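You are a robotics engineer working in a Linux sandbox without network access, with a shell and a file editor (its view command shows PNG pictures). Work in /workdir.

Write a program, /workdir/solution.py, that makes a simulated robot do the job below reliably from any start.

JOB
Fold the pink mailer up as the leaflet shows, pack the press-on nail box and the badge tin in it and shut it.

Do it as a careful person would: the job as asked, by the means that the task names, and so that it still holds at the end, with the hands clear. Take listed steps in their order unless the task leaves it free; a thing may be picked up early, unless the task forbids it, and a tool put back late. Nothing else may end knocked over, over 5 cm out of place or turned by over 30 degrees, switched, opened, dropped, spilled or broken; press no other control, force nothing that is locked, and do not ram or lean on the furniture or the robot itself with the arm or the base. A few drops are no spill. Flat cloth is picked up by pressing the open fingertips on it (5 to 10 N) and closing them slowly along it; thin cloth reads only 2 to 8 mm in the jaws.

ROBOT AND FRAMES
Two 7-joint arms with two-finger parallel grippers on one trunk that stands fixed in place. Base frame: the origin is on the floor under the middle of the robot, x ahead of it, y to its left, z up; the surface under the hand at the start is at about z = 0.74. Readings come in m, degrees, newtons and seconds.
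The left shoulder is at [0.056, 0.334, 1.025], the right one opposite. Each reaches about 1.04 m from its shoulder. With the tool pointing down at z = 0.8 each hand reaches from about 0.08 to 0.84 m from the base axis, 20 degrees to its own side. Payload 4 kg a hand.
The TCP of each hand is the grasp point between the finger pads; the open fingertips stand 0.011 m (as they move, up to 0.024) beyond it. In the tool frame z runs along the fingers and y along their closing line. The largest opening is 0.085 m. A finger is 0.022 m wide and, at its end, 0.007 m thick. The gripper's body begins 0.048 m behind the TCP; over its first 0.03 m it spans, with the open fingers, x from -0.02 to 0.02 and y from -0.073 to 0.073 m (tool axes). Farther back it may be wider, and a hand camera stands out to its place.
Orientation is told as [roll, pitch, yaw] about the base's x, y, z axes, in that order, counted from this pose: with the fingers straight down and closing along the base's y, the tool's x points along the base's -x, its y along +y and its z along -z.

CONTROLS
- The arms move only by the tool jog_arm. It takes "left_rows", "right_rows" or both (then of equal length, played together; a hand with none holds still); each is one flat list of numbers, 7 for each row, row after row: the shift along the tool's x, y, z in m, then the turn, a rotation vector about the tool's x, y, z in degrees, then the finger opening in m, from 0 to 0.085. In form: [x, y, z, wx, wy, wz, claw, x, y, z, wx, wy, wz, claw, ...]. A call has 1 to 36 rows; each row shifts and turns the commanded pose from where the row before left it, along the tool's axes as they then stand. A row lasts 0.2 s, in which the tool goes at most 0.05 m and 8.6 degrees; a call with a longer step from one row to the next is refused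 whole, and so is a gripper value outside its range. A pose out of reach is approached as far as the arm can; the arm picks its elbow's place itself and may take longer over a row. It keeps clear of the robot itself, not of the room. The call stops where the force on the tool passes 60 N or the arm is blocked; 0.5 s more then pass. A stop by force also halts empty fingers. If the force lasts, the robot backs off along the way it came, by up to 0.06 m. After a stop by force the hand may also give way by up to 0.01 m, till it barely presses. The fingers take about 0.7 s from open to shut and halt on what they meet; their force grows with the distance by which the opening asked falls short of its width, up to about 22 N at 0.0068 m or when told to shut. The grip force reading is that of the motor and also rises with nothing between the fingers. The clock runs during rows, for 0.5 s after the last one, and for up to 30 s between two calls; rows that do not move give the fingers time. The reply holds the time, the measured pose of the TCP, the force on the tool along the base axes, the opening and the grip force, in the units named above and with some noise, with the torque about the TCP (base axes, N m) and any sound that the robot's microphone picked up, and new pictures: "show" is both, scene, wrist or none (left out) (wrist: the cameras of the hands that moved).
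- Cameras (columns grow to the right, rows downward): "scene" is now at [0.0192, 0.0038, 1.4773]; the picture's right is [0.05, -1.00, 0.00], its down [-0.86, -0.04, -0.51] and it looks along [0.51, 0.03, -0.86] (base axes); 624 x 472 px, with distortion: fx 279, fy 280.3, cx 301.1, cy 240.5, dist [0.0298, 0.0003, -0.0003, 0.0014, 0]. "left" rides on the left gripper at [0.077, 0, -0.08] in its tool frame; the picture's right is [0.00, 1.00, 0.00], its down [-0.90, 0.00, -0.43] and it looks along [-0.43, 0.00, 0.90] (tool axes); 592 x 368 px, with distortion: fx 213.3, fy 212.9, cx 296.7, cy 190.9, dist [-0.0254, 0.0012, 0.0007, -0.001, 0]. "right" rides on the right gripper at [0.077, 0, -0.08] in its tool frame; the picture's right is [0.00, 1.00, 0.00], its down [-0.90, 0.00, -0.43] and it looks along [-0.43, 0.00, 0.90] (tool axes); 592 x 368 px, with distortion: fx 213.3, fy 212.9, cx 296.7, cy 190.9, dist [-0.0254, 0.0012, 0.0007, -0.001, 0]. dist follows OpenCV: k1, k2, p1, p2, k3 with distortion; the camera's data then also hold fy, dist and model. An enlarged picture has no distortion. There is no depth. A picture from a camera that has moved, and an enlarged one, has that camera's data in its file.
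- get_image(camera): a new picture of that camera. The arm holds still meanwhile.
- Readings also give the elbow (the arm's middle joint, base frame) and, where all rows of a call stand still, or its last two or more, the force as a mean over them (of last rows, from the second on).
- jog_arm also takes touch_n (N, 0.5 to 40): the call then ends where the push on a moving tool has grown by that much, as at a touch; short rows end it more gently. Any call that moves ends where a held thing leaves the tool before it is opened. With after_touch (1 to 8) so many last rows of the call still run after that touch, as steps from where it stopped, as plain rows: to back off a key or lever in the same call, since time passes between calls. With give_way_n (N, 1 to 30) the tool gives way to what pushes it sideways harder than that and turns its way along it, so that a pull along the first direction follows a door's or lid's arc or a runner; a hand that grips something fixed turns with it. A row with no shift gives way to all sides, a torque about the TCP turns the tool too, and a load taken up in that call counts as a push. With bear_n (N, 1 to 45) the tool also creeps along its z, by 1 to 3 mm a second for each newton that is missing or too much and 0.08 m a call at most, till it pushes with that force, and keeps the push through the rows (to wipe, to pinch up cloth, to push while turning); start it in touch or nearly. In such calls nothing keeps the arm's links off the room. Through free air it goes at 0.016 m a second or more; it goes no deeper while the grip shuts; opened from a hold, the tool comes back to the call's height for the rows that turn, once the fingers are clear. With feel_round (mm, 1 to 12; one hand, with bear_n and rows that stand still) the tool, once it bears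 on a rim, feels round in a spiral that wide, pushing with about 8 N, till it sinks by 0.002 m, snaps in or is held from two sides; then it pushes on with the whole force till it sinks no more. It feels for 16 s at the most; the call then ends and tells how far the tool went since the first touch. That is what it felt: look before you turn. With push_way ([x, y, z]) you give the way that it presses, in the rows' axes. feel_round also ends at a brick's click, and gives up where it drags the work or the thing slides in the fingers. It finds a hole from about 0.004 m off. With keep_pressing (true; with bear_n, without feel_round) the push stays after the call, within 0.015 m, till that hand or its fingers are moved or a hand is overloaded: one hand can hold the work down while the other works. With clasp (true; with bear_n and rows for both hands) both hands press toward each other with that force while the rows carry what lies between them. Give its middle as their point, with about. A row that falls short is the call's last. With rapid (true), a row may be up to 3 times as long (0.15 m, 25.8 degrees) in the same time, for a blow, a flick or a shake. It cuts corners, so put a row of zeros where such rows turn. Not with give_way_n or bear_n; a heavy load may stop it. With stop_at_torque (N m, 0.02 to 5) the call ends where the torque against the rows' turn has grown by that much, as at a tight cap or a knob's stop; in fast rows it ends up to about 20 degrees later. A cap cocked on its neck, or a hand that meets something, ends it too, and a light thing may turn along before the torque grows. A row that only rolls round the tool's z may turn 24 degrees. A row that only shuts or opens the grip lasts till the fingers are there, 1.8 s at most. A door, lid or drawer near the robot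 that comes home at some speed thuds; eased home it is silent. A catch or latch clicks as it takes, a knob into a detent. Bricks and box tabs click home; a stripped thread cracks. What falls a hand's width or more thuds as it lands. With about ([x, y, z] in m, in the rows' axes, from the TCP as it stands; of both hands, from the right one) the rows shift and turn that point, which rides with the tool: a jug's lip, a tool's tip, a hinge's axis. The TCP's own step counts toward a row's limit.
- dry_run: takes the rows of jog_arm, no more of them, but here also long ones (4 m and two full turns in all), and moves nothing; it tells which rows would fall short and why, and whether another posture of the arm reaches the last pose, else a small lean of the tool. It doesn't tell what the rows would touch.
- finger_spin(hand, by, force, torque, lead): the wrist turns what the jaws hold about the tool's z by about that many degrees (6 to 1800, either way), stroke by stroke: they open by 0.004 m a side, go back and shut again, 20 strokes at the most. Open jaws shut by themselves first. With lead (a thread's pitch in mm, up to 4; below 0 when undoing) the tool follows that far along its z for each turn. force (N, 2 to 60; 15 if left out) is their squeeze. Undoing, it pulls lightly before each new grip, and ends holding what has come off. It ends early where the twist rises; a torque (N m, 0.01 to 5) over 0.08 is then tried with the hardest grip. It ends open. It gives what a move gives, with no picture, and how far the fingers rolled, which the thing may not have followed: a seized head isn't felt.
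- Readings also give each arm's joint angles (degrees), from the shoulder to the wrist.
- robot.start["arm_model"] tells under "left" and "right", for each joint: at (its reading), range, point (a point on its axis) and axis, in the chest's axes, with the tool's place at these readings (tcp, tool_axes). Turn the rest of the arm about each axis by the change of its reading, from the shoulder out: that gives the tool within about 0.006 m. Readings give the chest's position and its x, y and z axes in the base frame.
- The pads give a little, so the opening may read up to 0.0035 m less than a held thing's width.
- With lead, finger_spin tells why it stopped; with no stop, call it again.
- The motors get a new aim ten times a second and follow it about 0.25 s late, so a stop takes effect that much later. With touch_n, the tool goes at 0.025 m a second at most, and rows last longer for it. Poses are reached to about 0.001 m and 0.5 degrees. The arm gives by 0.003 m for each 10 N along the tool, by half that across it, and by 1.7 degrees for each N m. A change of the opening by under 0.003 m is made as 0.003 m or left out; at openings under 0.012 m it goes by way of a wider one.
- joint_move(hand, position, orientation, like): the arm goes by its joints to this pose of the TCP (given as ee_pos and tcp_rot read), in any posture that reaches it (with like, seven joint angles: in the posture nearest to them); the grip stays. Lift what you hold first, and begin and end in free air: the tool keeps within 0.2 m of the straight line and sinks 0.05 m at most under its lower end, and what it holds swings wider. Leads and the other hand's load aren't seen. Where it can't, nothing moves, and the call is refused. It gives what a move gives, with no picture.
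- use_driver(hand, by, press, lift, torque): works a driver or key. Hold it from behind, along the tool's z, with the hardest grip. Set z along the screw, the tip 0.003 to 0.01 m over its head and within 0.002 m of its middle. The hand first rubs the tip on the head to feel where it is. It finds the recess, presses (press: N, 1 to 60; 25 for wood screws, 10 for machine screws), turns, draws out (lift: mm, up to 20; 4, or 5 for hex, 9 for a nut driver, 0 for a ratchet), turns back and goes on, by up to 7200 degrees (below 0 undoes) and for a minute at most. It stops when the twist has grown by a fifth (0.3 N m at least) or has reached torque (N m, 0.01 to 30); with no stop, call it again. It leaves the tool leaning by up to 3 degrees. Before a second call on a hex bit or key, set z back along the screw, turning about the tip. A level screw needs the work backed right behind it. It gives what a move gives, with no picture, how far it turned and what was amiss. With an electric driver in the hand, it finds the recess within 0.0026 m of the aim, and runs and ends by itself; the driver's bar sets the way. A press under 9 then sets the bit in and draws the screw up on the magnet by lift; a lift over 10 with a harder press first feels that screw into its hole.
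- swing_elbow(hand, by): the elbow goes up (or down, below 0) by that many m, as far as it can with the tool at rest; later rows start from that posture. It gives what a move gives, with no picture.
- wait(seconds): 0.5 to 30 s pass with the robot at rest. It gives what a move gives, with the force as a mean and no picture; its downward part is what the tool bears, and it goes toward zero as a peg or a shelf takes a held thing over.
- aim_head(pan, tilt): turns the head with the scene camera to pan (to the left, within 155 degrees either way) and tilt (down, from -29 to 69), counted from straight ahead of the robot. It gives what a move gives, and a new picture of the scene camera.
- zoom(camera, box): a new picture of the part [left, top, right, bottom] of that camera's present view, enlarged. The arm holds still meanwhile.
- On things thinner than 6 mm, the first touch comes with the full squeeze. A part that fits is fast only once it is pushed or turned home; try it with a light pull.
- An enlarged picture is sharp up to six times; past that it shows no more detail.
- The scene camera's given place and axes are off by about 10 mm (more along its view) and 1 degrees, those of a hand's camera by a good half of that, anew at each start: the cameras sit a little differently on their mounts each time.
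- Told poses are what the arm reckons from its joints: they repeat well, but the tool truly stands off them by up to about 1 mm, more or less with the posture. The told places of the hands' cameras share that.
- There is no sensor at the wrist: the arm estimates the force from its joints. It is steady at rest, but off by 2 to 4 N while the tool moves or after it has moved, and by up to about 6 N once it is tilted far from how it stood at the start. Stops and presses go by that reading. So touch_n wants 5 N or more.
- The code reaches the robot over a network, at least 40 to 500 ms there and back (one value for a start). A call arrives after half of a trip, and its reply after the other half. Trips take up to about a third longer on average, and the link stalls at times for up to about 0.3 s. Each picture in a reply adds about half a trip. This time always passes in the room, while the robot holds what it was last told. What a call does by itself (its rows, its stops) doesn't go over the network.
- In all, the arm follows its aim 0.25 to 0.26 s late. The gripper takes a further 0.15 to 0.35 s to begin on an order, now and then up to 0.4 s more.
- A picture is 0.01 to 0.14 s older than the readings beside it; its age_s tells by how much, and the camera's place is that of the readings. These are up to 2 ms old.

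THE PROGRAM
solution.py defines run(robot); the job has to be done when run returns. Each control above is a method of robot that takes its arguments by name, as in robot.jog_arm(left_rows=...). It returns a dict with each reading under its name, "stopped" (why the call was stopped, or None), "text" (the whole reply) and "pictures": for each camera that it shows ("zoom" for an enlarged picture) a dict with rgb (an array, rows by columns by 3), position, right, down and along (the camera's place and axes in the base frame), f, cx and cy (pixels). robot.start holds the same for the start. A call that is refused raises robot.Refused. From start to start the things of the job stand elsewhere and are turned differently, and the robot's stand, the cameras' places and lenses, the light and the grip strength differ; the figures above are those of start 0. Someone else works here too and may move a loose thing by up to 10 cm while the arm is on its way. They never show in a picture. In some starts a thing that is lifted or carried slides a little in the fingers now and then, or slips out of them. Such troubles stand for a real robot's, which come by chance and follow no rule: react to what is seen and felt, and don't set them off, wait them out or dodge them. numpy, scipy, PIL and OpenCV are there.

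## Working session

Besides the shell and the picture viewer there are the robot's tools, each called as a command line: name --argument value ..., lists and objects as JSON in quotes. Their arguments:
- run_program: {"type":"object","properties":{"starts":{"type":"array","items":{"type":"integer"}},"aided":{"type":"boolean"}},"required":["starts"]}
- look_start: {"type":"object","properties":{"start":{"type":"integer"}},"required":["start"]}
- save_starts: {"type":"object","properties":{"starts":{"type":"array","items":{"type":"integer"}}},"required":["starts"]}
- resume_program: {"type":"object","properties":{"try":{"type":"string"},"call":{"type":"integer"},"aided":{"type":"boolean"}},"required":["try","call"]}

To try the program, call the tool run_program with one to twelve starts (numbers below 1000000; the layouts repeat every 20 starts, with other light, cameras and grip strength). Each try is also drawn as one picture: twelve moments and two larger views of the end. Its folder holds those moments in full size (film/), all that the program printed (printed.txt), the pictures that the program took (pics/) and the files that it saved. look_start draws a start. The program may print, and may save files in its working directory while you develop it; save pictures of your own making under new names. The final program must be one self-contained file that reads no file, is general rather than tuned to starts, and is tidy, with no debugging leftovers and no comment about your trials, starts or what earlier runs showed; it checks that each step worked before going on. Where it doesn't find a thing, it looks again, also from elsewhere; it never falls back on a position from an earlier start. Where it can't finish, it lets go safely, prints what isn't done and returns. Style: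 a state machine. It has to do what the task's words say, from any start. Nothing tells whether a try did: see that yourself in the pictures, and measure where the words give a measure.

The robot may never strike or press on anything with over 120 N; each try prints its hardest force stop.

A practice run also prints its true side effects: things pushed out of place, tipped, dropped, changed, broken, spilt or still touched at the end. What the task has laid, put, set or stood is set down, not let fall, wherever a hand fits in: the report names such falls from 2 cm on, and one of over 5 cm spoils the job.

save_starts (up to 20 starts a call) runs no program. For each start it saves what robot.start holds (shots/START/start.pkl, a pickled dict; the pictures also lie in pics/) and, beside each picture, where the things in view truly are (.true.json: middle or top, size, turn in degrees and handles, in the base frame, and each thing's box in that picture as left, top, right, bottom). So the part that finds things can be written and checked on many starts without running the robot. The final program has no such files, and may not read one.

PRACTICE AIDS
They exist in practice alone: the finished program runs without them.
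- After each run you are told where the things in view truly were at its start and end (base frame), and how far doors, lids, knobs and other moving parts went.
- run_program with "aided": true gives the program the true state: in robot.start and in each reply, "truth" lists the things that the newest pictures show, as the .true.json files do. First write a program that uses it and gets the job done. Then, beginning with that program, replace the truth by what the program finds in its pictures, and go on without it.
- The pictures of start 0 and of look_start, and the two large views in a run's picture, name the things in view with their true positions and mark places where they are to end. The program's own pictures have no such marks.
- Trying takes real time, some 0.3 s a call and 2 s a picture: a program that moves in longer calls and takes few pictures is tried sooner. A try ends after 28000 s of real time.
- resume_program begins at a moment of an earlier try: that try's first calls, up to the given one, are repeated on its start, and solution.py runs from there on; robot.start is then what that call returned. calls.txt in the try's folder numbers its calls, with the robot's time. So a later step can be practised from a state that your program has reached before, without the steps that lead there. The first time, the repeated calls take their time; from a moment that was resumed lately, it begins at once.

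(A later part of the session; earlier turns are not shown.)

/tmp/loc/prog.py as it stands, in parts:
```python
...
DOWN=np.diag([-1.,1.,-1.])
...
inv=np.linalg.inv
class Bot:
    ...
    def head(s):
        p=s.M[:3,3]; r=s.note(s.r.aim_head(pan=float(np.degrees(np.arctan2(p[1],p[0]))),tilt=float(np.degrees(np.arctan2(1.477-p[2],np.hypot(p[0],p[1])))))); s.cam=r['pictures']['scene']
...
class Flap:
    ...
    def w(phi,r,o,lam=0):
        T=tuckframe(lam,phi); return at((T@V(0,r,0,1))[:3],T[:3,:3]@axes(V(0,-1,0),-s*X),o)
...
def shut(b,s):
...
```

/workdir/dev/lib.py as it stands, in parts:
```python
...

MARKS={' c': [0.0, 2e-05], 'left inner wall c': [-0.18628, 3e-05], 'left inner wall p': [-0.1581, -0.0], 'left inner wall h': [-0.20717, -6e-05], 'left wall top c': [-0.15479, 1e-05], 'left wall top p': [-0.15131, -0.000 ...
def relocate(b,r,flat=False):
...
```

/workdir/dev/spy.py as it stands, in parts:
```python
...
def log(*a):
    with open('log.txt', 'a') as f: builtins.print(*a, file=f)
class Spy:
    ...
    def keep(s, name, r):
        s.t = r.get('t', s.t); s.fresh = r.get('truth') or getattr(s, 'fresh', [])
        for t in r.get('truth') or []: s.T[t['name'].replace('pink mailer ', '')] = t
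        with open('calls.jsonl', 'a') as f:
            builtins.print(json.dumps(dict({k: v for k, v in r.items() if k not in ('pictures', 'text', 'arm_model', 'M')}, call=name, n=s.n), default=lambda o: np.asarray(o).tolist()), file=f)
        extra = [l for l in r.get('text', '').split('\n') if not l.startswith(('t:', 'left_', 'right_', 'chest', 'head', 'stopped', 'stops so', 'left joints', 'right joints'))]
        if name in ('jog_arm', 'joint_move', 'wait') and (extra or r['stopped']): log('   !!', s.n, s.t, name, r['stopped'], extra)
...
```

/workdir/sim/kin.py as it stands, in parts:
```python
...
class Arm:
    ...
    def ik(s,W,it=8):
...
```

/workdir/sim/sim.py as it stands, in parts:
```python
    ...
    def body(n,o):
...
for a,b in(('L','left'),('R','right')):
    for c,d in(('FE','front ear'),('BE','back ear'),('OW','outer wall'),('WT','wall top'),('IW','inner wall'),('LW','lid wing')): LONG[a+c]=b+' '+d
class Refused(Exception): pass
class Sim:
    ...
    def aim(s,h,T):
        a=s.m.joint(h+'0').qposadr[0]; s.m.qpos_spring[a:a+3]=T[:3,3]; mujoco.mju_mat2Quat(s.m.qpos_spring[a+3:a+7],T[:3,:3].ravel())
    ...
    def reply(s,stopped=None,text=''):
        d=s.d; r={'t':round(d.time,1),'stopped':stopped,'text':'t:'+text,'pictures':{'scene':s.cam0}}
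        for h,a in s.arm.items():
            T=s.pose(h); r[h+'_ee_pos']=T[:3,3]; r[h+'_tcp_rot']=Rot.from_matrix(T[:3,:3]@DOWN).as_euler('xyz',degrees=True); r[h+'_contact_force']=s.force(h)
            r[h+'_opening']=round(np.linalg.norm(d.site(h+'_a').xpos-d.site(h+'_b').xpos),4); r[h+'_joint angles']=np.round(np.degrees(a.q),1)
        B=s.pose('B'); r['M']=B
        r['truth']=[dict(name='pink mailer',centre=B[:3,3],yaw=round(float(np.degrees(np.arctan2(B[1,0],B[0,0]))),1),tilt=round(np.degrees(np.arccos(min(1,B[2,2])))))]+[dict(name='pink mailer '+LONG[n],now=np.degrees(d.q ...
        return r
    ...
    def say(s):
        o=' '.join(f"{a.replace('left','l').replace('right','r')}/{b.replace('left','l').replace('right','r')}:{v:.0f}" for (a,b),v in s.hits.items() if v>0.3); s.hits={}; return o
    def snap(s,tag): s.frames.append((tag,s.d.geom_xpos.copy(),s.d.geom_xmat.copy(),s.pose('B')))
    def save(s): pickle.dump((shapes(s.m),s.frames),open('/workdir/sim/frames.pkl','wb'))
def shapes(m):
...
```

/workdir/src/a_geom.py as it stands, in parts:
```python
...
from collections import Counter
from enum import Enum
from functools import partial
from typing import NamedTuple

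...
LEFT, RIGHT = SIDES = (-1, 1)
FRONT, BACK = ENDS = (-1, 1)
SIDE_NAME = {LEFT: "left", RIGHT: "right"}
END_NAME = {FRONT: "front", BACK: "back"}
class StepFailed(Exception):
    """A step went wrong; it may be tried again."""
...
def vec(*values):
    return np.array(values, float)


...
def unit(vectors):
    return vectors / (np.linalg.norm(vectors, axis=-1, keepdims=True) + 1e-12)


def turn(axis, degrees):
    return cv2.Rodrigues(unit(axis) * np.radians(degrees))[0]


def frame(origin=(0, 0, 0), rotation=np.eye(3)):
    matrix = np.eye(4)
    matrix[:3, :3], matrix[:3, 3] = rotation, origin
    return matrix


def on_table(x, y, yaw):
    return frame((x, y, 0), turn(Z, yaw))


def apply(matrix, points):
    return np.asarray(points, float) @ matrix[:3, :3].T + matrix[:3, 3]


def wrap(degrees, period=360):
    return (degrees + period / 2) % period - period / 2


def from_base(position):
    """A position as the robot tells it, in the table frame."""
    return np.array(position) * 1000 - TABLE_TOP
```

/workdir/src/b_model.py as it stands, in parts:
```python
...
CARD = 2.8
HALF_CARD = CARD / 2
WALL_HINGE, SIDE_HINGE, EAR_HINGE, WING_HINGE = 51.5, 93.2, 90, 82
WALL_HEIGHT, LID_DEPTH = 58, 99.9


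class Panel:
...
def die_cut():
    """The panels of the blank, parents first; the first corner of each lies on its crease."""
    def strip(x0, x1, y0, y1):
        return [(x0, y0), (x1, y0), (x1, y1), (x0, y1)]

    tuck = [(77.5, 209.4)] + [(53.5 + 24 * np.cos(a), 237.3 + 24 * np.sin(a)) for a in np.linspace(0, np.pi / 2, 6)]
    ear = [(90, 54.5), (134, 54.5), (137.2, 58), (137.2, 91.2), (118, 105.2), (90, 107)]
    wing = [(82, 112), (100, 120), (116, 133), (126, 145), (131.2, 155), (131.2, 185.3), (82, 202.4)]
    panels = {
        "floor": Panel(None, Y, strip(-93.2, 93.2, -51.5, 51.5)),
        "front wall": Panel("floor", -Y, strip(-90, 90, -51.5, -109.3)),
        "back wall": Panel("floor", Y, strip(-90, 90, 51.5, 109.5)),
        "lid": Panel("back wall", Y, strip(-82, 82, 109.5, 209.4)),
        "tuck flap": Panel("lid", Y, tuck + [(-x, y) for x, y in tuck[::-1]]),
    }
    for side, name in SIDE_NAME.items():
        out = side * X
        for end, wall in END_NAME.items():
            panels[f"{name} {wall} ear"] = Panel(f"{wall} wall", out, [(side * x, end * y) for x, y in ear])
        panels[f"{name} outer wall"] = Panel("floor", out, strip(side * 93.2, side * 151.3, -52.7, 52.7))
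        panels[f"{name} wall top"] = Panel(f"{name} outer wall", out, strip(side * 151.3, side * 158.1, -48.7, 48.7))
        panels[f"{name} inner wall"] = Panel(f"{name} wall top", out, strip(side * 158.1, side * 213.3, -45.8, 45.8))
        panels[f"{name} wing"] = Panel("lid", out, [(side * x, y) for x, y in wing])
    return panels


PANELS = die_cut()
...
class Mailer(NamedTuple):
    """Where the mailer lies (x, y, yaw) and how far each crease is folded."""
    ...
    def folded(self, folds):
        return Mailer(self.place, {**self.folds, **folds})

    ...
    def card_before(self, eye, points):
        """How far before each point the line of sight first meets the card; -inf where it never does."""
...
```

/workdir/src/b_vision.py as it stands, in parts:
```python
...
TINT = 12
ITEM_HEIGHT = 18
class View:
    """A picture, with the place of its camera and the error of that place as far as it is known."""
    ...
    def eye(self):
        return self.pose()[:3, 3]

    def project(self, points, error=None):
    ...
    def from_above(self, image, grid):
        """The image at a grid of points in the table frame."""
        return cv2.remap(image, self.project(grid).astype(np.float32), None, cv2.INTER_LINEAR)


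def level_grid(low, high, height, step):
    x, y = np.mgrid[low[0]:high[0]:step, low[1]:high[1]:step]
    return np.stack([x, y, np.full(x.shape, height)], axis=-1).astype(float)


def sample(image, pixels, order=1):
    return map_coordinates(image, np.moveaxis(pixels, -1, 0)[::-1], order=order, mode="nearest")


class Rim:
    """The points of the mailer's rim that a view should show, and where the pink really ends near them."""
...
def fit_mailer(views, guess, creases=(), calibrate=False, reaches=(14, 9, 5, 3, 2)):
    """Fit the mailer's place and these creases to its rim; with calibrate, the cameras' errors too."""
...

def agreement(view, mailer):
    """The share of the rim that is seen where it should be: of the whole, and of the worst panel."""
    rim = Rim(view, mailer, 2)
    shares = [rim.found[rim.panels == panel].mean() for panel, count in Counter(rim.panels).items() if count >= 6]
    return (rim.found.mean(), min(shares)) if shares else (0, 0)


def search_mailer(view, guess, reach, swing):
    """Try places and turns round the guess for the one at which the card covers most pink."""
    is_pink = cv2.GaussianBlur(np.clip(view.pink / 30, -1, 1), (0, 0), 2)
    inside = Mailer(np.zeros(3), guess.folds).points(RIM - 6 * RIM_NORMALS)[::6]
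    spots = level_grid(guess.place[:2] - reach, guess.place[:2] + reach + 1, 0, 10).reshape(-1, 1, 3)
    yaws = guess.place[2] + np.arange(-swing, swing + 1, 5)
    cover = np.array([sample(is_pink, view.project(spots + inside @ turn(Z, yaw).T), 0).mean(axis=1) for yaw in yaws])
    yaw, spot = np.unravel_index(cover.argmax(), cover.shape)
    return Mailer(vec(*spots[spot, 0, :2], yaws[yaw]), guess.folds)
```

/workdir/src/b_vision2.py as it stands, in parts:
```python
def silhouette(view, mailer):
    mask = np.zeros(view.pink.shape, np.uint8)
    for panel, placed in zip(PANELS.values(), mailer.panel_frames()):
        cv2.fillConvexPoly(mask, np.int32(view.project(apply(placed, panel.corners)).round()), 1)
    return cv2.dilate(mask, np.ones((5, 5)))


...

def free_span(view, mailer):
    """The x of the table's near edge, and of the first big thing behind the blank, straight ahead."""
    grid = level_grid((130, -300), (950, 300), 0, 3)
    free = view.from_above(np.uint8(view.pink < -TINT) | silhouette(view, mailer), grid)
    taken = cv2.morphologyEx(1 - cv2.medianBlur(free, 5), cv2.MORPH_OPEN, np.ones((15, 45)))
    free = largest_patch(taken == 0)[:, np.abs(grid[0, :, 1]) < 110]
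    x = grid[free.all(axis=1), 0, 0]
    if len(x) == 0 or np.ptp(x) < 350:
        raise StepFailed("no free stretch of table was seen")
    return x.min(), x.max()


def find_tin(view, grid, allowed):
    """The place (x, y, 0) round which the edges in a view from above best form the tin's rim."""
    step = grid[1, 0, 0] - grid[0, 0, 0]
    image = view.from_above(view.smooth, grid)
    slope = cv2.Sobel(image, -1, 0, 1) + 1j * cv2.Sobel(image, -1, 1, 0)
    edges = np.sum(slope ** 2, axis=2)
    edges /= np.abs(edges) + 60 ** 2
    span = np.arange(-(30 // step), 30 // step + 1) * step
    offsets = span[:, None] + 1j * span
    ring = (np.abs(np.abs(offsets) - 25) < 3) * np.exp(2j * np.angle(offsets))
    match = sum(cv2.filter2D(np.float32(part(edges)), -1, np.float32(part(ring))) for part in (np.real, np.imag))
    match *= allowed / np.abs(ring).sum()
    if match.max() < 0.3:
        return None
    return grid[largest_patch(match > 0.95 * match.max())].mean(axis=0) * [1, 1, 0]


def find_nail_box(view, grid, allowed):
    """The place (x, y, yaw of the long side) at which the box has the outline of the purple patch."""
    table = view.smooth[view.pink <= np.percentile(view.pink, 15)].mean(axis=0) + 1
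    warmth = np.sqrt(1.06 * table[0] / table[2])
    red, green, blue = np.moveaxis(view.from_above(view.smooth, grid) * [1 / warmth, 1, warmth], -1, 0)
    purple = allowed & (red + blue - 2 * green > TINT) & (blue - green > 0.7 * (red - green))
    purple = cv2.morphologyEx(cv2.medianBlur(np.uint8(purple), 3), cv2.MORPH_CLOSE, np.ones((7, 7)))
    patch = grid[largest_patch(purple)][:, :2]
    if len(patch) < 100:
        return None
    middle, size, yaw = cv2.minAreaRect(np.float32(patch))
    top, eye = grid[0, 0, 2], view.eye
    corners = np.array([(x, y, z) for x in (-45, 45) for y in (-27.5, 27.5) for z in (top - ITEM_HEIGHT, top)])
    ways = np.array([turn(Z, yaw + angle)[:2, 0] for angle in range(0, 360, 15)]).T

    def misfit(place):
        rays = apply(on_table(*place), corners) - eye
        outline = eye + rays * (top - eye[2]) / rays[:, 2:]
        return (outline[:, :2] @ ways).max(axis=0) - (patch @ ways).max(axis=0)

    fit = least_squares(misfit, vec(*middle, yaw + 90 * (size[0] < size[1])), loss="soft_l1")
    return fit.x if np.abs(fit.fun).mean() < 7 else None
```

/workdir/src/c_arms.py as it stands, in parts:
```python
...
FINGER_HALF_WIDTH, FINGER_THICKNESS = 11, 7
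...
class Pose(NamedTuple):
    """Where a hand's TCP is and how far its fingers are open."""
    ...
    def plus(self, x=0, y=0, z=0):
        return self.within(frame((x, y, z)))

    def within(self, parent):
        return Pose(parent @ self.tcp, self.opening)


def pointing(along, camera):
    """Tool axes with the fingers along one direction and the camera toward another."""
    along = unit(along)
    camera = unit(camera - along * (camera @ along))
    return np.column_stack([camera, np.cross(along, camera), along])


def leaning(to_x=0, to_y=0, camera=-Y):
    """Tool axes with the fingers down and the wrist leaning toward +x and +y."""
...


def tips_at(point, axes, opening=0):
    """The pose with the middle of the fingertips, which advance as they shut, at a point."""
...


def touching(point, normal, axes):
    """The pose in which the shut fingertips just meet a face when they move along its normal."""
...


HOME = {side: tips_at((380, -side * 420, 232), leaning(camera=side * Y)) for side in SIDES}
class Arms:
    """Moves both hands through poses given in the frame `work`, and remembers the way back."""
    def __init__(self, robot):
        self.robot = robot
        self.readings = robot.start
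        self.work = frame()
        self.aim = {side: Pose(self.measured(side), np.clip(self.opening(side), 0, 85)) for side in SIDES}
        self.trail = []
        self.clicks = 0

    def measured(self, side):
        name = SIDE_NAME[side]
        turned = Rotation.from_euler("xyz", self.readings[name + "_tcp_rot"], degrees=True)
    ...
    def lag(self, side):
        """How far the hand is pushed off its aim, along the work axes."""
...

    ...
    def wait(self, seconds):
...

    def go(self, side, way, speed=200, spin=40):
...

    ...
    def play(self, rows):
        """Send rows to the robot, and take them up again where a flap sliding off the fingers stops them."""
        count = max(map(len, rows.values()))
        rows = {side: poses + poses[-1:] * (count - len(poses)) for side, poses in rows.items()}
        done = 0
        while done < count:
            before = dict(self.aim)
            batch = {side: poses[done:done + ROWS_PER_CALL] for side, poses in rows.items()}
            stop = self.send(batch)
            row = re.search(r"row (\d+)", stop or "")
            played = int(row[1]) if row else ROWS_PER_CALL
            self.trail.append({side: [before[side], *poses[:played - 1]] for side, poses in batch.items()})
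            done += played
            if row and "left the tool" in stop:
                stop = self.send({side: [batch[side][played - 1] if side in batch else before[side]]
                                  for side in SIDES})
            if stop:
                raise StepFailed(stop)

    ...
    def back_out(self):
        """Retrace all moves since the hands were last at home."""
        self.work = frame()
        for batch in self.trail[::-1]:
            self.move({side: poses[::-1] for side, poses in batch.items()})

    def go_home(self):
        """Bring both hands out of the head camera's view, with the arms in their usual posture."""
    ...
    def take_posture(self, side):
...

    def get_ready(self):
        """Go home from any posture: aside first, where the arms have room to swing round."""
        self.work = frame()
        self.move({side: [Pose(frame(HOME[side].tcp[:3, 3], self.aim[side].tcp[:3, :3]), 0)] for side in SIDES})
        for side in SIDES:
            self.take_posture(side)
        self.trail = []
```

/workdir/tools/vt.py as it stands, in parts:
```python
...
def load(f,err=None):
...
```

```bash
cd /workdir; python - <<'E'
s=open('src/b_vision.py').read()
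a=s.index('def agreement'); b=s.index('def search_mailer')
s=s[:a]+'''def agreement(views, mailer, panels=PANELS):
    """The share of these panels' rim that is seen where it should be."""
    numbers = [list(PANELS).index(name) for name in panels]
    rims = [Rim(view, mailer, 2) for view in views]
    found = np.concatenate([rim.found[np.isin(rim.panels, numbers)] for rim in rims])
    return (found.sum() + 1) / (len(found) + 3)


'''+s[b:]
s=s.replace('''def search_mailer(view, guess, reach, swing):
    """Try places and turns round the guess for the one at which the card covers most pink."""
    is_pink = cv2.GaussianBlur(np.clip(view.pink / 30, -1, 1), (0, 0), 2)
''','''def search_mailer(views, guess, reach, swing):
    """Try places and turns round the guess for the one at which the card covers most pink."""
''').replace('''    cover = np.array([sample(is_pink, view.project(spots + inside @ turn(Z, yaw).T), 0).mean(axis=1) for yaw in yaws])
''','''    cover = np.zeros((len(yaws), len(spots)))
    for view in views:
        is_pink = cv2.GaussianBlur(np.clip(view.pink / 30, -1, 1), (0, 0), 2)
        cover += [sample(is_pink, view.project(spots + inside @ turn(Z, yaw).T), 0).mean(axis=1) for yaw in yaws]
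''').replace('order=order, mode="nearest")','order=order)')
s+='''def track_mailer(views, last, hoped):
    """The mailer after a step that may have made the hoped folds fully, partly or not at all."""
    standing = [name for name in ("front wall", "back wall") if last.folds.get(name)]
    creases = list(dict.fromkeys([*hoped, *standing, *["lid"] * ("back wall" in standing)]))
    best, best_score = None, 0
    for part in (1, 0, 0.75, 0.5, 0.25) if hoped else (1,):
        guess = last.folded({name: part * angle + (1 - part) * last.folds.get(name, 0) for name, angle in hoped.items()})
        fits = [fit_mailer(views, guess, creases)]
        if agreement(views, fits[0]) < 0.8:
            fits.append(fit_mailer(views, search_mailer(views, guess, 130, 45), creases))
        for mailer in fits:
            whole, changed = agreement(views, mailer), agreement(views, mailer, hoped or PANELS)
            if whole > 0.8 and changed > 0.65:
                return mailer
            if whole > 0.6 and whole + changed / 3 > best_score:
                best, best_score = mailer, whole + changed / 3
    return best


'''
open('src/b_vision.py','w').write(s)

s=open('src/b_vision2.py').read()
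s=s.replace('''def free_span(view, mailer):''','''def free_span(views, mailer):''').replace('''    free = view.from_above(np.uint8(view.pink < -TINT) | silhouette(view, mailer), grid)
''','''    free = np.max([view.from_above(np.uint8(view.pink < -TINT) | silhouette(view, mailer), grid) for view in views], axis=0)
''')
s=s.replace('def find_tin(view, grid, allowed):','def find_tin(view, grid, allowed, _mailer):').replace('def find_nail_box(view, grid, allowed):','def find_nail_box(view, grid, allowed, mailer):')
s=s.replace('''    def misfit(place):
        rays = apply(on_table(*place), corners) - eye
        outline = eye + rays * (top - eye[2]) / rays[:, 2:]
        return (outline[:, :2] @ ways).max(axis=0) - (patch @ ways).max(axis=0)

    fit = least_squares(misfit, vec(*middle, yaw + 90 * (size[0] < size[1])), loss="soft_l1")
    return fit.x if np.abs(fit.fun).mean() < 7 else None
''','''    def misfit(place):
        points = apply(on_table(*place), corners)
        outline = eye + (points - eye) * (top - eye[2]) / (points - eye)[:, 2:]
        extents = outline[:, :2] @ ways
        hidden = (mailer.card_before(eye, points) > 25)[extents.argmax(axis=0)]
        excess = extents.max(axis=0) - (patch @ ways).max(axis=0)
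        return np.where(hidden & (excess > 0), 0.02 * excess, excess)

    fit = min((least_squares(misfit, vec(*middle, yaw + quarter), loss="soft_l1") for quarter in (0, 90)),
              key=lambda fit: fit.cost)
    return fit.x if np.abs(fit.fun).mean() < 7 else None
''').replace('middle, size, yaw =','middle, _, yaw =')
s+='''ITEM_FINDERS = {"nail box": find_nail_box, "badge tin": find_tin}
ITEM_RADIUS = {"nail box": 53, "badge tin": 27}


def find_on_table(name, view, mailer, low, high):
    grid = level_grid(low, high, ITEM_HEIGHT, 1.5)
    return ITEM_FINDERS[name](view, grid, view.from_above(1 - silhouette(view, mailer), grid) > 0, mailer)


def find_in_mailer(name, view, mailer):
    grid = level_grid(mailer.place[:2] - 130, mailer.place[:2] + 130, CARD + ITEM_HEIGHT, 1)
    inside = np.all(np.abs(apply(np.linalg.inv(mailer.frame), grid))[..., :2] < (85, 55), axis=-1)
    return ITEM_FINDERS[name](view, grid, inside, mailer)


'''
open('src/b_vision2.py','w').write(s)

s=open('src/c_arms.py').read()
s=s.replace('''        self.clicks = 0

''','''        self.clicks = 0
        self.carrying = False

''',1).replace('if row and "left the tool" in stop:','if row and "left the tool" in stop and not self.carrying:')
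s=s.replace('''        """Retrace all moves since the hands were last at home."""
        self.work = frame()
        for batch in self.trail[::-1]:
            self.move({side: poses[::-1] for side, poses in batch.items()})
''','''        """Leave the work the way the hands came, as far as that goes, then upward."""
        self.work, self.carrying = frame(), False
        for batch in self.trail[::-1]:
            with suppress(StepFailed):
                self.move({side: poses[::-1] for side, poses in batch.items()})
        self.trail = []
        self.move({side: [pose.plus(z=max(0, 140 - pose.tcp[2, 3]))] for side, pose in self.aim.items()})
''')
s=s.replace('''        self.move({side: [Pose(frame(HOME[side].tcp[:3, 3], self.aim[side].tcp[:3, :3]), 0)] for side in SIDES})
        for side in SIDES:
            self.take_posture(side)
        self.trail = []
''','''        with suppress(StepFailed):
            self.move({side: [Pose(frame(HOME[side].tcp[:3, 3], self.aim[side].tcp[:3, :3]), 0)] for side in SIDES})
        for side in SIDES:
            self.take_posture(side)
        self.go_home()
''')
open('src/c_arms.py','w').write(s)
s=open('src/a_geom.py').read()
s=s.replace('from enum import Enum\n','from contextlib import contextmanager, suppress\nfrom enum import Enum, auto\n').replace('import NamedTuple','import Callable, NamedTuple')
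open('src/a_geom.py','w').write(s)
E
cat > src/d_eyes.py <<'E'
# ---------------------------------------------------------------- looking

class Eyes:
    """Looks with the head while the hands are at home, and with the hands where the head sees too little."""

    def __init__(self, robot, arms):
        self.robot, self.arms = robot, arms
        self.errors = {camera: np.zeros(6) for camera in ("scene", *SIDE_NAME.values())}
        self.head = None
        self.head_sees = True
        self.watched = None

    def aim_head(self):
        self.head = View(self.robot.aim_head(pan=0, tilt=57)["pictures"]["scene"], "scene", self.errors["scene"])

    def enlarge(self, points):
        """The head's view of these points."""
        size = vec(*self.head.pink.shape[::-1])
        pixels = self.head.project(points, self.errors["scene"]).reshape(-1, 2)
        middle, half = (pixels.max(axis=0) + pixels.min(axis=0)) / 2, size * np.max(np.ptp(pixels, axis=0) / size) / 2
        box = np.clip([middle - half, middle + half], 0, size - 1).astype(int).ravel().tolist()
        return View(self.robot.zoom(camera="scene", box=box)["pictures"]["zoom"], "scene", self.errors["scene"])

    def from_hands(self, poses):
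        self.arms.move({side: [pose] for side, pose in poses.items()})
        self.arms.wait(0.5)
        cameras = [SIDE_NAME[side] for side in poses]
        return [View(self.robot.get_image(camera=name)["pictures"][name], name, self.errors[name]) for name in cameras]

    def from_lookout(self, x, y, sides=SIDES, out=190):
        """Views of a place from the raised hands, which go home again."""
        self.arms.work = on_table(np.clip(x, 400, 500), np.clip(y, -80, 80), -90)
        views = self.from_hands({side: tips_at((side * out, -60, 215), leaning(side * 38, 0, -side * X), 85)
                                 for side in sides})
        self.arms.go_home()
        return views

    def viewpoints(self, points):
        """Ever further looks at these points, each as a list of views."""
        if self.head_sees:
            for margin in (25, 130):
                yield [self.enlarge(around(points, margin))]
        yield self.from_lookout(*points.mean(axis=0)[:2])

    def find_blank(self):
        """The flat blank anywhere on the table, roughly."""
        for views in self.viewpoints(vec((250, -420, 0), (800, 420, 0))):
            for view in views:
                blank = fit_mailer([view], search_mailer([view], Mailer(vec(520, 0, 0), {}), 250, 180))
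                if agreement([view], fit_mailer([view], blank, calibrate=True)) > 0.65:
                    return blank
        raise StepFailed("the flat mailer was not found")

    def calibrate(self, blank):
        """Find the blank's true place and each camera's error from views of it with the wrists turned."""
        views = [self.enlarge(around(blank.points(), 50))]
        x, y, _ = apply(blank.frame, BLANK_MIDDLE)
        for side in SIDES:
            self.arms.work = on_table(min(x, 560), y, -90)
            for spot, swing in (((side * 40, 50), 70), ((side * 90, 0), 0), ((side * 40, -50), -70)):
                axes = leaning(camera=turn(Z, side * swing) @ (-side * X))
                views += self.from_hands({side: tips_at((*spot, 140), axes)})
            self.arms.go_home()
        reaches = (35, 25, 15, 9, 5, 3, 2, 2)
        views = [view for view in views if agreement([view], fit_mailer([view], blank, (), True, reaches)) > 0.65]
        if len(views) < 3:
            raise StepFailed("the hand cameras did not see the flat mailer")
        for view in views:
            view.error = np.zeros(6)
        blank = fit_mailer(views, blank, (), True, reaches)
        if min(agreement([view], blank) for view in views) < 0.55:
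            raise StepFailed("the views of the flat mailer disagree")
        self.errors.update({view.camera: view.error for view in views})
        self.head_sees = views[0].camera == "scene" and agreement(views[:1], blank) > 0.8
        return blank

    def find_span(self, blank):
        return free_span(next(self.viewpoints(vec((150, -300, 0), (900, 300, 0)))), blank)

    def find_mailer(self, last, hoped):
        points = np.r_[last.points(), last.folded(hoped).points()]
        for views in self.viewpoints(points):
            mailer = track_mailer(views, last, hoped)
            if mailer:
                return mailer
        raise StepFailed("the mailer was not found")

    def find_items(self, names, mailer, span):
        """Each item's place, and whether it lies in the mailer."""
        low, high = (span[0] - 20, -650), (span[1] + 50, 650)
        found = {}
        for view in self.item_views(mailer, low, high):
            for name in set(names) - set(found):
                place = find_on_table(name, view, mailer, low, high)
                if place is not None:
                    found[name] = place
            if len(found) == len(names):
                return found
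        raise StepFailed(f"the {' and the '.join(set(names) - set(found))} could not be found")

    def item_views(self, mailer, low, high):
        if self.head_sees:
            yield self.enlarge(vec((350, low[1], 0), (350, high[1], 0), (high[0], 0, 0), (low[0], 0, 0)))
        for side in SIDES:
            view, = self.from_hands({side: tips_at((470, -side * 330, 230), leaning(side * 15, 0, side * Y), 85)})
            self.arms.go_home()
            yield view
        yield from self.from_lookout(*mailer.place[:2])

    def find_packed(self, name, mailer):
        """An item's place in the mailer frame, or None if it isn't seen in the mailer."""
        for views in self.viewpoints(mailer.points()):
            for view in views:
                place = find_in_mailer(name, view, mailer)
                if place is not None:
                    return vec(*apply(np.linalg.inv(mailer.frame), (*place[:2], 0))[:2], place[2] - mailer.place[2])
        return None

    def watch(self, mailer):
        """Remember how the mailer looks before the hands set out."""
        points = around(mailer.points(), 40)
        self.watched = (points, self.enlarge(points).pink) if self.head_sees else None

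    def check_unmoved(self):
        """Fail if there is pink now where the table was: arms only ever hide pink."""
        if self.watched:
            points, before = self.watched
            level = 0.7 * np.median(before[before > TINT])
            gained = cv2.erode(np.uint8((before < 0) & (self.enlarge(points).pink > level)), np.ones((3, 3)))
            if gained.sum() > 0.02 * np.sum(before > TINT):
                raise StepFailed("the mailer was moved")


E
python - <<'E'
s=open('/workdir/src/a_geom.py').read()
s=s.replace('def wrap(','''def around(points, margin):
    """The points, moved by a margin toward each corner of the table."""
    return points[:, None] + margin * vec((1, 1, 0), (1, -1, 0), (-1, 1, 0), (-1, -1, 0))


def wrap(''')
open('/workdir/src/a_geom.py','w').write(s)
s=open('/workdir/src/b_model.py').read()
s=s.replace('WALL_HEIGHT, LID_DEPTH = 58, 99.9\n','WALL_HEIGHT, LID_DEPTH = 58, 99.9\nBLANK_MIDDLE = vec(0, 37, 0)\n')
open('/workdir/src/b_model.py','w').write(s)
s=open('/workdir/src/d_eyes.py').read()
s=s.replace("leaning(side * 15, 0, side * Y), 85)","leaning(0, -side * 15, side * Y), 85)").replace('"""Each item\'s place, and whether it lies in the mailer."""','"""The places of these items on the table."""')
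open('/workdir/src/d_eyes.py','w').write(s)
E
cat > src/e_moves.py <<'E'
# ---------------------------------------------------------------- handiwork

class Flap:
    """A flap that lies on the table, and poses of an open hand with a finger's side against its far edge."""

    def __init__(self, hinge, outward, length, camera, opening):
        self.hinge, self.outward, self.length = vec(*hinge, HALF_CARD), outward, length
        self.along = np.cross(Z, outward)
        self.axes, self.opening = leaning(camera=camera), opening

    def underside(self, angle, radius):
        return self.hinge + turn(self.along, -angle) @ (self.outward * radius - HALF_CARD * Z)

    def contact(self, point, aside=0, up=0, yaw=0, roll=0, lean=0):
        """The pose in which the hand's near side meets a point, so far aside of and above its fingertips."""
        tilt = turn(Z, yaw) @ turn(self.along, lean) @ turn(self.outward, roll)
        on_hand = -FINGER_HALF_WIDTH * self.outward + aside * self.along + up * Z
        return tips_at(point + aside * self.along - tilt @ on_hand, tilt @ self.axes, self.opening)

    def prise(self, press, height):
        """One finger drags the edge up, and the hand rolls so that the other gets below it."""
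        finger = self.opening / 2 + FINGER_THICKNESS
        roll = np.degrees(np.arcsin(height / 2 / finger))
        edge = self.underside(0, self.length - press)
        return [self.contact(edge - 1.5 * Z, finger, yaw=3),
                self.contact(edge + (height + 0.5) * Z, finger, yaw=3, roll=roll),
                self.contact(edge + (height + 0.5) * Z, -finger, height, yaw=-3, roll=roll),
                self.contact(edge + (height + 1.5) * Z, -finger, height, yaw=-3),
                self.contact(edge + (height + 2) * Z, 0, height)]

    def push(self, angle, overlap, lean, press=0):
        """Hold the flap at an angle, with the fingers reaching so far past its edge."""
        if angle + lean < 90:
            return self.contact(self.underside(angle, self.length - press), up=overlap, lean=lean)
        return self.contact(self.underside(angle, self.length - overlap), lean=lean)


def beside(side):
    return tips_at((side * 260, -20, 200), leaning(side * 20))


def lid_frame(angle):
    return frame((0, WALL_HINGE, WALL_HEIGHT + HALF_CARD), turn(X, 90 + angle))


def tuck_frame(lid, tuck):
    return lid_frame(lid) @ frame((0, LID_DEPTH, 0), turn(X, tuck))


def back_ear_axes(side, to_back):
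    return leaning(side * 45, to_back, turn(Z, -side * 60) @ -Y)


class Hands:
    """The motions of the job. All begin with the hands at home; the folds are given in the mailer frame."""

    def __init__(self, arms, eyes):
        self.arms, self.eyes = arms, eyes
        self.go = arms.go

    @contextmanager
    def pinned(self, side, spot, axes, via=()):
        """Press the card onto the table with one hand while the other works."""
        pose = touching((*spot, CARD), -Z, axes)
        way = [beside(side), *via, pose.plus(z=70)]
        self.arms.move({side: way, -side: [beside(-side)]})
        self.eyes.check_unmoved()
        self.go(side, [pose.plus(z=6)])
        self.go(side, [pose.plus(z=-17)], speed=40)
        self.eyes.check_unmoved()
        yield
        self.arms.move({side: way[::-1], -side: [beside(-side)]})

    def pinned_inside(self, side):
        axes = leaning(side * 14, -11)
        via = [tips_at((side * 160, -20, 130), axes), tips_at((side * 50, 0, 110), axes)]
        return self.pinned(side, (side * 24, 6), leaning(side * 10, -11), via)

    def raise_flap(self, side, flap, angle, press, height, stages, speed):
        """Get behind a flap that stands at an angle, and push it through stages of Flap.push."""
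        if angle < 8:
            start = flap.prise(press, height)[0]
            off = start.plus(*flap.outward * (press + 10))
            self.go(side, [off.plus(z=70), off.plus(z=6)])
            self.go(side, [off, start.plus(*flap.outward * -2)], speed=20)
            felt = self.arms.lag(side) @ flap.outward - 2 - press
            if felt > 6:
                raise StepFailed("the flap's edge was not felt where it was seen")
            flap.hinge += flap.outward * felt
            way = flap.prise(press, height)
            self.go(side, way[:1])
            self.go(side, way[1:2], speed=20, spin=15)
            self.go(side, way[2:], speed=20, spin=15)
        else:
            stages = [stage for stage in stages if stage[0] > angle - 15]
            off = flap.push(*stages[0]).plus(*flap.outward * 20)
            self.go(side, [off.plus(z=70), off])
        first = [flap.push(*stage) for stage in stages if stage[0] <= 35]
        if first:
            self.go(side, first, speed=speed - 20, spin=20)
        self.go(side, [flap.push(*stage) for stage in stages[len(first):]], speed=speed)

    def fold_front_wall(self, folds):
        flap = Flap((0, -WALL_HINGE), -Y, 57.8, -Y, 46)
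        stages = [(10, 4, 8, 4.5), (16, 4, 20, 4), (25, 4, 25, 3), (35, 5, 25, 2)]
        stages += [(a, np.interp(a, [35, 65], [5, 12]), np.interp(a, [65, 110], [25, 10])) for a in range(45, 156, 10)]
        with self.pinned(RIGHT, (0, 28), leaning(25, 40, -X)):
            self.raise_flap(LEFT, flap, folds.get("front wall", 0), 4.3, 4, stages, 60)
            self.arms.wait(5)
            back = [flap.push(*stage) for stage in stages[::-1] if stage[0] >= 75]
            self.go(LEFT, back + [back[-1].plus(y=-10), back[-1].plus(y=-10, z=50)])

    def raise_lid(self, folds):
        flap = Flap((15, WALL_HINGE), Y, 209.8, -Y, 56)
        stages = [(a, np.interp(a, [8, 30, 75, 85, 100, 150], [20, 15, 12, 16, 20, 22]), 0,
                   np.interp(a, [8, 20], [2.5, 1])) for a in range(10, 146, 5)]
        with self.pinned(RIGHT, (118, -12), leaning(60, 0, -X)):
            self.raise_flap(LEFT, flap, folds.get("back wall", 0), 3.7, 20, stages, 80)
            self.arms.wait(2)
            back = [flap.push(*stage) for stage in stages[::-1] if stage[0] >= 85]
            self.go(LEFT, back + [back[-1].plus(y=30, z=10), back[-1].plus(y=30, z=50), back[-1].plus(-200, 30, 50)])

    def fold_back_wall(self, _folds):
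        flap = Flap((0, WALL_HINGE), Y, WALL_HEIGHT, Y, 46)
        way_in = [tips_at((-200, 120, 245), leaning(-20, 0, X)), tips_at((0, 135, 240), leaning(0, 5, X), 46),
                  flap.contact(vec(0, 122, 205), lean=8), flap.contact(vec(0, 95, 45), lean=42)]
        way = [flap.push(a, 12, max(10, 120 - a)) for a in range(75, 156, 10)]
        with self.pinned(RIGHT, (118, -12), leaning(60, 0, -X)):
            self.go(LEFT, way_in)
            self.go(LEFT, way, speed=60)
            self.arms.wait(5)
            self.go(LEFT, (way_in + way)[::-1])

    def fold_ear(self, _folds, side, end):
        def push(angle, radius=37):
            wall = 86 + np.interp(angle, [-25, 0, 15, 60, 90, 160], [-8, -5, 5, 3, 0, -7])
            ear = turn(X, end * (wall - 90)) @ turn(Z, -side * end * angle)
            normal = ear @ (-end * Y)
            if end == FRONT:
                height, axes = 11.4, leaning(side * 18, np.interp(angle, [30, 130], [-12, 4]))
            else:
                height, axes = 15.4, back_ear_axes(side, np.interp(angle, [30, 130], [0, -12]))
            point = vec(side * EAR_HINGE, end * WALL_HINGE, height) + ear[:, 0] * side * radius * [1, 1, 0]
            return touching(point - HALF_CARD * normal, normal, axes)

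        way = [push(angle) for angle in (-38, -10, 15, 40, 60, 80, 100, 120, 140, 160 + 2 * end)]
        with self.pinned_inside(-side):
            self.go(side, [way[0].plus(side * 50, 0, 70), way[0].plus(side * 40, 0, 10), way[0]])
            self.go(side, way, speed=60)
            self.arms.wait(4)
            self.go(side, way[-2:4:-1] + [push(60, 40), push(60, 40).plus(side * 50, 0, 70)], speed=100)

    def square_walls(self, _folds):
        """Folding the ears leaves the walls leaning outward: push them upright again."""
        front = touching((78, -WALL_HINGE, 30), Y, leaning(18, -12))
        back = touching((105, 47, 115), -Y, back_ear_axes(RIGHT, 0))
        with self.pinned_inside(LEFT):
            for way in ([front.plus(45, -25, 70), front.plus(45, -25), front.plus(y=-25), front],
                        [beside(RIGHT), back.plus(70, 70), back.plus(y=70), back]):
                self.go(RIGHT, way[:-1])
                self.go(RIGHT, way[-1:], speed=80)
                self.go(RIGHT, way[-2::-1])

    def raise_side_wall(self, folds, side):
        flap = Flap((side * SIDE_HINGE, 0), side * X, 120.1, -side * X, 46)
        stages = [(12, 12, 15, 2.5), (18, 12, 30, 2), (25, 12, 40, 1), (40, 15, 45), (50, 18, 45),
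                  (60, 30, 45), (70, 70, 45), (80, 78, 45), (93, 78, 45)]
        with self.pinned_inside(-side):
            self.raise_flap(side, flap, folds.get(f"{SIDE_NAME[side]} outer wall", 0), 4, 12, stages, 60)
            self.arms.wait(3)
            off = flap.push(45, 78, 55)
            self.go(side, [flap.push(70, 78, 45), off, off.plus(side * 60), off.plus(side * 90, 0, 40)], speed=100)

    def roll_side_wall(self, _folds, side):
        """Roll the wall over the ears and pinch its two layers together, till its tab clicks into the floor."""
        def inner_tip(x, z, lean=0, opening=0):
            axes = leaning(side * lean, -8)
            return tips_at(vec(side * x, -5, z) + axes[:, 1] * np.sign(axes[0, 1]) * side * opening / 2, axes, opening)

        def through(*stages):
            return [inner_tip(*stage) for stage in stages]

        with self.pinned_inside(-side):
            self.go(side, through((220, 110, 20, 45), (195, 75, 20, 45)))
            clicks = self.arms.clicks
            self.go(side, through((170, 72, 20, 45), (140, 85, 20, 45), (105, 100, 20, 45), (80, 97, 20, 45),
                                  (62, 85, 20, 45), (50, 62, 20, 50)), speed=60)
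            for _ in range(3):
                self.go(side, through((48, 38, 20, 51), (56, 24, 17, 41), (65, 15, 12, 31)), speed=40)
                self.go(side, through((76, 13, 5, 19), (86, 14, 0, 8), (90, 14)) + [0, 0], speed=10)
                self.go(side, [8, 8, 8, inner_tip(86, 3, 0, 8)], speed=20)
                self.go(side, [inner_tip(80, 8, 0, 20), 20, 20, 20], speed=80)
                if self.arms.clicks > clicks:
                    break
                self.go(side, through((65, 15, 12, 31), (56, 24, 17, 41)), speed=40)
            self.go(side, through((78, 75, 0, 24), (88, 100, 0, 24)), speed=80)
        if self.arms.clicks == clicks:
            self.arms.trail.clear()
            raise StepFailed("the tab did not click")

    def fold_wing(self, folds, side):
        def push(angle):
            lid = lid_frame(np.interp(angle, [-10, 12, 60, 90, 160], [0, 7, 4, 0, -7]))
            wing = lid @ frame((side * WING_HINGE, 46, 0), turn(Y, -side * angle))
            axes = leaning(side * 18, np.interp(angle, [20, 130], [8, -20]))
            return touching(apply(wing, (side * 42, 0, -HALF_CARD)), wing[:3, 2], axes)

        farthest = 172 if folds.get(f"{SIDE_NAME[side]} wing", 0) > 60 else 163
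        way = [push(angle) for angle in (-25, -5, 15, 40, 60, 80, 100, 120, 140, 152, farthest)]
        axes = leaning(-side * 10, -14)
        via = [tips_at((-side * 160, -60, 130), axes), tips_at((-side * 30, -50, 100), axes)]
        with self.pinned(-side, (-side * 24, -5), axes, via):
            self.go(side, [way[0].plus(side * 70, -60, 70), way[0].plus(side * 60, 0, 10), way[0]])
            self.go(side, way, speed=60)
            self.arms.wait(5)
            self.go(side, way[:4:-1] + [push(65), push(65).plus(side * 50, 0, 50)], speed=100)

    def fold_tuck_flap(self, _folds):
        def grip(tuck, radius, opening, lid=0):
            flap = tuck_frame(lid, tuck)
            return tips_at(apply(flap, (0, radius, 0)), flap[:3, :3] @ pointing(-Y, -X), opening)

        self.go(RIGHT, [grip(0, 80, 50).plus(150, -50), grip(0, 80, 50)])
        self.eyes.check_unmoved()
        self.go(RIGHT, [grip(0, 16, 50), grip(0, 16, 4), 4, 4])
        self.go(RIGHT, [grip(angle, 16, 4, 8) for angle in range(15, 96, 10)], speed=60)
        self.arms.wait(3)
        self.go(RIGHT, [grip(angle, 16, 4, (angle - 55) / 5) for angle in range(85, 54, -10)]
                + [grip(55, 16, 30), 30, grip(55, 75, 30), grip(55, 75, 30).plus(150, 0, 20)])

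    def shut_lid(self, _folds):
        """Squeeze the tuck flap under the lid, lead it in behind the front wall and press the lid home."""
        def squeeze(lid, tuck, radius=36, lean=0, opening=None):
            on_flap = apply(tuck_frame(lid, tuck), (0, radius, -HALF_CARD))
            normal, hinge = lid_frame(lid)[:3, 2:].T
            across = turn(X, lean) @ Y
            opening = opening or min(((hinge - on_flap) @ normal - HALF_CARD) / (normal @ across), 70)
            return tips_at(on_flap + across * opening / 2, leaning(0, -lean, -X), opening)

        def press(lid, opening=55):
            axes = leaning(0, np.interp(lid, [70, 85], [-27, 8]), -X)
            on_lid = apply(lid_frame(lid), (0, 68, -HALF_CARD))
            return tips_at(on_lid - axes[:, 1] * np.sign(axes[1, 1]) * opening / 2, axes, opening)

        backstop = touching((-30, 53.4, 25), -Y, leaning(-55, 25))
        way = [beside(LEFT), backstop.plus(-140, -20, 80), backstop.plus(-100, 25, 40), backstop.plus(y=20)]
        astride = squeeze(0, 55, opening=50)
        self.arms.move({LEFT: way[:2], RIGHT: [astride.plus(150, 0, 50), astride.plus(z=40)]})
        self.eyes.check_unmoved()
        self.go(LEFT, way[2:])
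        self.go(LEFT, [backstop], speed=40)
        self.go(RIGHT, [astride.plus(0, 3, 6)])
        self.go(RIGHT, [squeeze(10, 70, opening=50), squeeze(18, 88, opening=46), squeeze(25, 105),
                        squeeze(33, 120, lean=5), squeeze(42, 126, lean=12), squeeze(52, 126, lean=20)], speed=50)
        self.go(RIGHT, [squeeze(62, 126, 34, 27), squeeze(70, 122, 30, 27)], speed=30)
        self.go(RIGHT, [press(72, 58), press(80), press(85), press(88)], speed=30)
        self.go(RIGHT, [press(90).plus(z=-7)], speed=20)
        self.arms.wait(2)
        self.go(RIGHT, [press(90).plus(z=60)], speed=50)
        self.arms.move({LEFT: way[::-1], RIGHT: [beside(RIGHT)]})

    def drag_blank(self, middle, shift, swing):
        """Slide and turn the flat blank under the fingertips of both hands."""
        def fingers(part, height):
            place = frame(middle + shift * part, turn(Z, swing * (part - 0.5) - 90))
            return {side: touching((side * 85, 0, CARD + height), -Z, leaning(side * 18)).within(place) for side in SIDES}

        def move(stages, **pace):
            self.arms.move({side: [fingers(*stage)[side] for stage in stages] for side in SIDES}, **pace)

        move([(0, 50)])
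        self.eyes.check_unmoved()
        move([(0, 5)])
        move([(0, -4)], speed=40)
        move([(part, -4) for part in np.linspace(0, 1, 13)[1:]], speed=80)
        move([(1, 60)])

    def slide_mailer(self, mailer, goal):
        """Take the mailer by its front wall and slide it to another place."""
        lean = 90 - mailer.folds["front wall"]

        def grip(place, height, opening):
            point = (30, -WALL_HINGE - height * np.tan(np.radians(lean)), height)
            return tips_at(point, leaning(0, -lean, -X), opening).within(on_table(*place))

        self.go(RIGHT, [grip(mailer.place, 110, 30).plus(y=-170, z=40), grip(mailer.place, 110, 30)])
        self.eyes.check_unmoved()
        self.go(RIGHT, [grip(mailer.place, 27, 30), 0])
        self.go(RIGHT, [grip(goal, 27, 0)], speed=80)
        self.go(RIGHT, [30, 30, grip(goal, 110, 30), grip(goal, 110, 30).plus(y=-170, z=40)])

    @contextmanager
    def holding(self, side, name, place, mailer):
        """Pick an item up across its width, after a close look; gives the pose of the grip."""
        def grip(height, opening):
            easiest = -90 - side * 65
            yaw = easiest + wrap(place[2] - 90 - easiest, 180) if name == "nail box" else -90 - side * 40
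            return tips_at((0, 0, height), leaning(0, -15), opening).within(on_table(*place[:2], yaw))

        view, = self.eyes.from_hands({side: grip(70, 85)})
        seen = find_on_table(name, view, mailer, place[:2] - 160, place[:2] + 160)
        if seen is None:
            raise StepFailed(f"the {name} is not under the hand")
        place = seen
        self.go(side, [grip(45, 85)])
        self.go(side, [grip(8, 85)], speed=60)
        if self.arms.lag(side)[2] > 3:
            raise StepFailed(f"the fingers came down on the {name}")
        self.go(side, [60, 51, 51])
        if not 51.8 < self.arms.opening(side) < 58:
            raise StepFailed(f"the {name} was not gripped")
        self.arms.carrying = True
        try:
            yield grip(8, 51)
        finally:
            self.arms.trail.clear()

    def let_go(self, side, way):
        self.arms.carrying = False
        self.go(side, way)

    def move_aside(self, side, name, place, mailer, distance):
        with self.holding(side, name, place, mailer) as grip:
            goal = grip.plus(y=-side * distance - grip.tcp[1, 3])
            self.go(side, [grip.plus(z=4), goal.plus(z=4), goal], speed=100)
            self.let_go(side, [80, 80, Pose(goal.tcp, 80).plus(z=70)])

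    def pack(self, side, name, place, mailer):
        """Carry an item low to the mailer, in over the front wall and down onto this side of the floor."""
        def at(x, y, z, opening=51, lean=10):
            return tips_at((side * x, y, z), leaning(-side * lean, -15), opening)

        with self.holding(side, name, place, mailer) as grip:
            self.go(side, [grip.plus(z=15)], speed=80)
            self.arms.work = mailer.frame
            self.go(side, [at(190, -60, 23, lean=0)])
            self.eyes.check_unmoved()
            self.go(side, [at(150, -70, 90), at(20, -70, 90)])
        self.go(side, [at(20, 3, 85)])
        self.go(side, [at(22, 3, 45), at(36, 3, 25), at(36, 3, 15.5)], speed=50)
        self.let_go(side, [62, 62, 62, at(32, 3, 40, 62), at(20, -10, 90, 62), at(20, -70, 110, 62), beside(side)])


E
cat > src/f_job.py <<'E'
# ---------------------------------------------------------------- the leaflet's steps

class Fold(NamedTuple):
    """A motion, the angles at which it should leave creases, and the least that will do."""
    name: str
    motion: Callable
    leaves: dict
    least: dict
    station: str = "middle"


def leaflet():
    steps = [
        Fold("fold the front wall", Hands.fold_front_wall,
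             {"front wall": 85, "left front ear": -14, "right front ear": -14}, {"front wall": 77}, "start"),
        Fold("raise the lid", Hands.raise_lid, {"back wall": 76, "lid": 0}, {"back wall": 68}, "near"),
        Fold("fold the back wall", Hands.fold_back_wall,
             {"back wall": 85, "left back ear": -8, "right back ear": -8}, {"back wall": 79}, "near"),
    ]
    for side, name in SIDE_NAME.items():
        for end in ENDS:
            ear = f"{name} {END_NAME[end]} ear"
            steps.append(Fold(f"fold the {ear}", partial(Hands.fold_ear, side=side, end=end), {ear: 88}, {ear: 75}))
    steps.append(Fold("square the walls", Hands.square_walls,
                      {"front wall": 86, "back wall": 86}, {"front wall": 82, "back wall": 82}))
    for side, name in SIDE_NAME.items():
        wall = f"{name} outer wall"
        steps.append(Fold(f"raise the {name} wall", partial(Hands.raise_side_wall, side=side), {wall: 49}, {wall: 42}))
    for side, name in SIDE_NAME.items():
        parts = [f"{name} {part}" for part in ("outer wall", "wall top", "inner wall", "front ear", "back ear")]
        steps.append(Fold(f"roll the {name} wall in", partial(Hands.roll_side_wall, side=side),
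                          dict.fromkeys(parts, 90), {parts[0]: 84}))
    for side, name in SIDE_NAME.items():
        wing = f"{name} wing"
        steps.append(Fold(f"fold the {wing}", partial(Hands.fold_wing, side=side), {wing: 95}, {wing: 87}))
    return steps + [
        Fold("fold the tuck flap", Hands.fold_tuck_flap, {"tuck flap": 51}, {"tuck flap": 40}),
        Fold("shut the lid", Hands.shut_lid, {"lid": 90, "tuck flap": 90, "left wing": 95, "right wing": 95}, {"lid": 80}),
    ]


STEPS_AFTER_PACKING = 2


# ---------------------------------------------------------------- the state machine

class State(Enum):
    SURVEY = auto()
    CHOOSE = auto()
    CLEAR = auto()
    PLACE = auto()
    FOLD = auto()
    PACK = auto()
    RECOVER = auto()
    DONE = auto()
    GIVE_UP = auto()


TRIES = 4
MOST_STATES = 160
WORK_HALF_WIDTH = 262
DRAG_YIELD = 0.75


class Job:
    """Each state's method does its work, checks the result and gives the next state."""

    def __init__(self, robot):
        self.robot = robot
        self.arms = Arms(robot)
        self.eyes = Eyes(robot, self.arms)
        self.hands = Hands(self.arms, self.eyes)
        self.steps = leaflet()
        self.loose = dict.fromkeys(ITEM_FINDERS)
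        self.hand_for = {}
        self.mailer = self.span = None

    def run(self):
        handlers = {State.SURVEY: self.survey, State.CHOOSE: self.choose, State.CLEAR: self.clear,
                    State.PLACE: self.place, State.FOLD: self.fold, State.PACK: self.pack, State.RECOVER: self.recover}
        state, failures = State.SURVEY, Counter()
        for _ in range(MOST_STATES):
            if state not in handlers:
                break
            try:
                state = handlers[state]()
            except (StepFailed, self.robot.Refused) as trouble:
                print(f"{state.name}: {trouble}")
                stage = (state, len(self.steps), len(self.loose))
                failures[stage] += 1
                state = State.RECOVER if failures[stage] < TRIES else State.GIVE_UP
        if state is State.DONE:
            print("The mailer is folded, packed and shut.")
        else:
            self.give_up()

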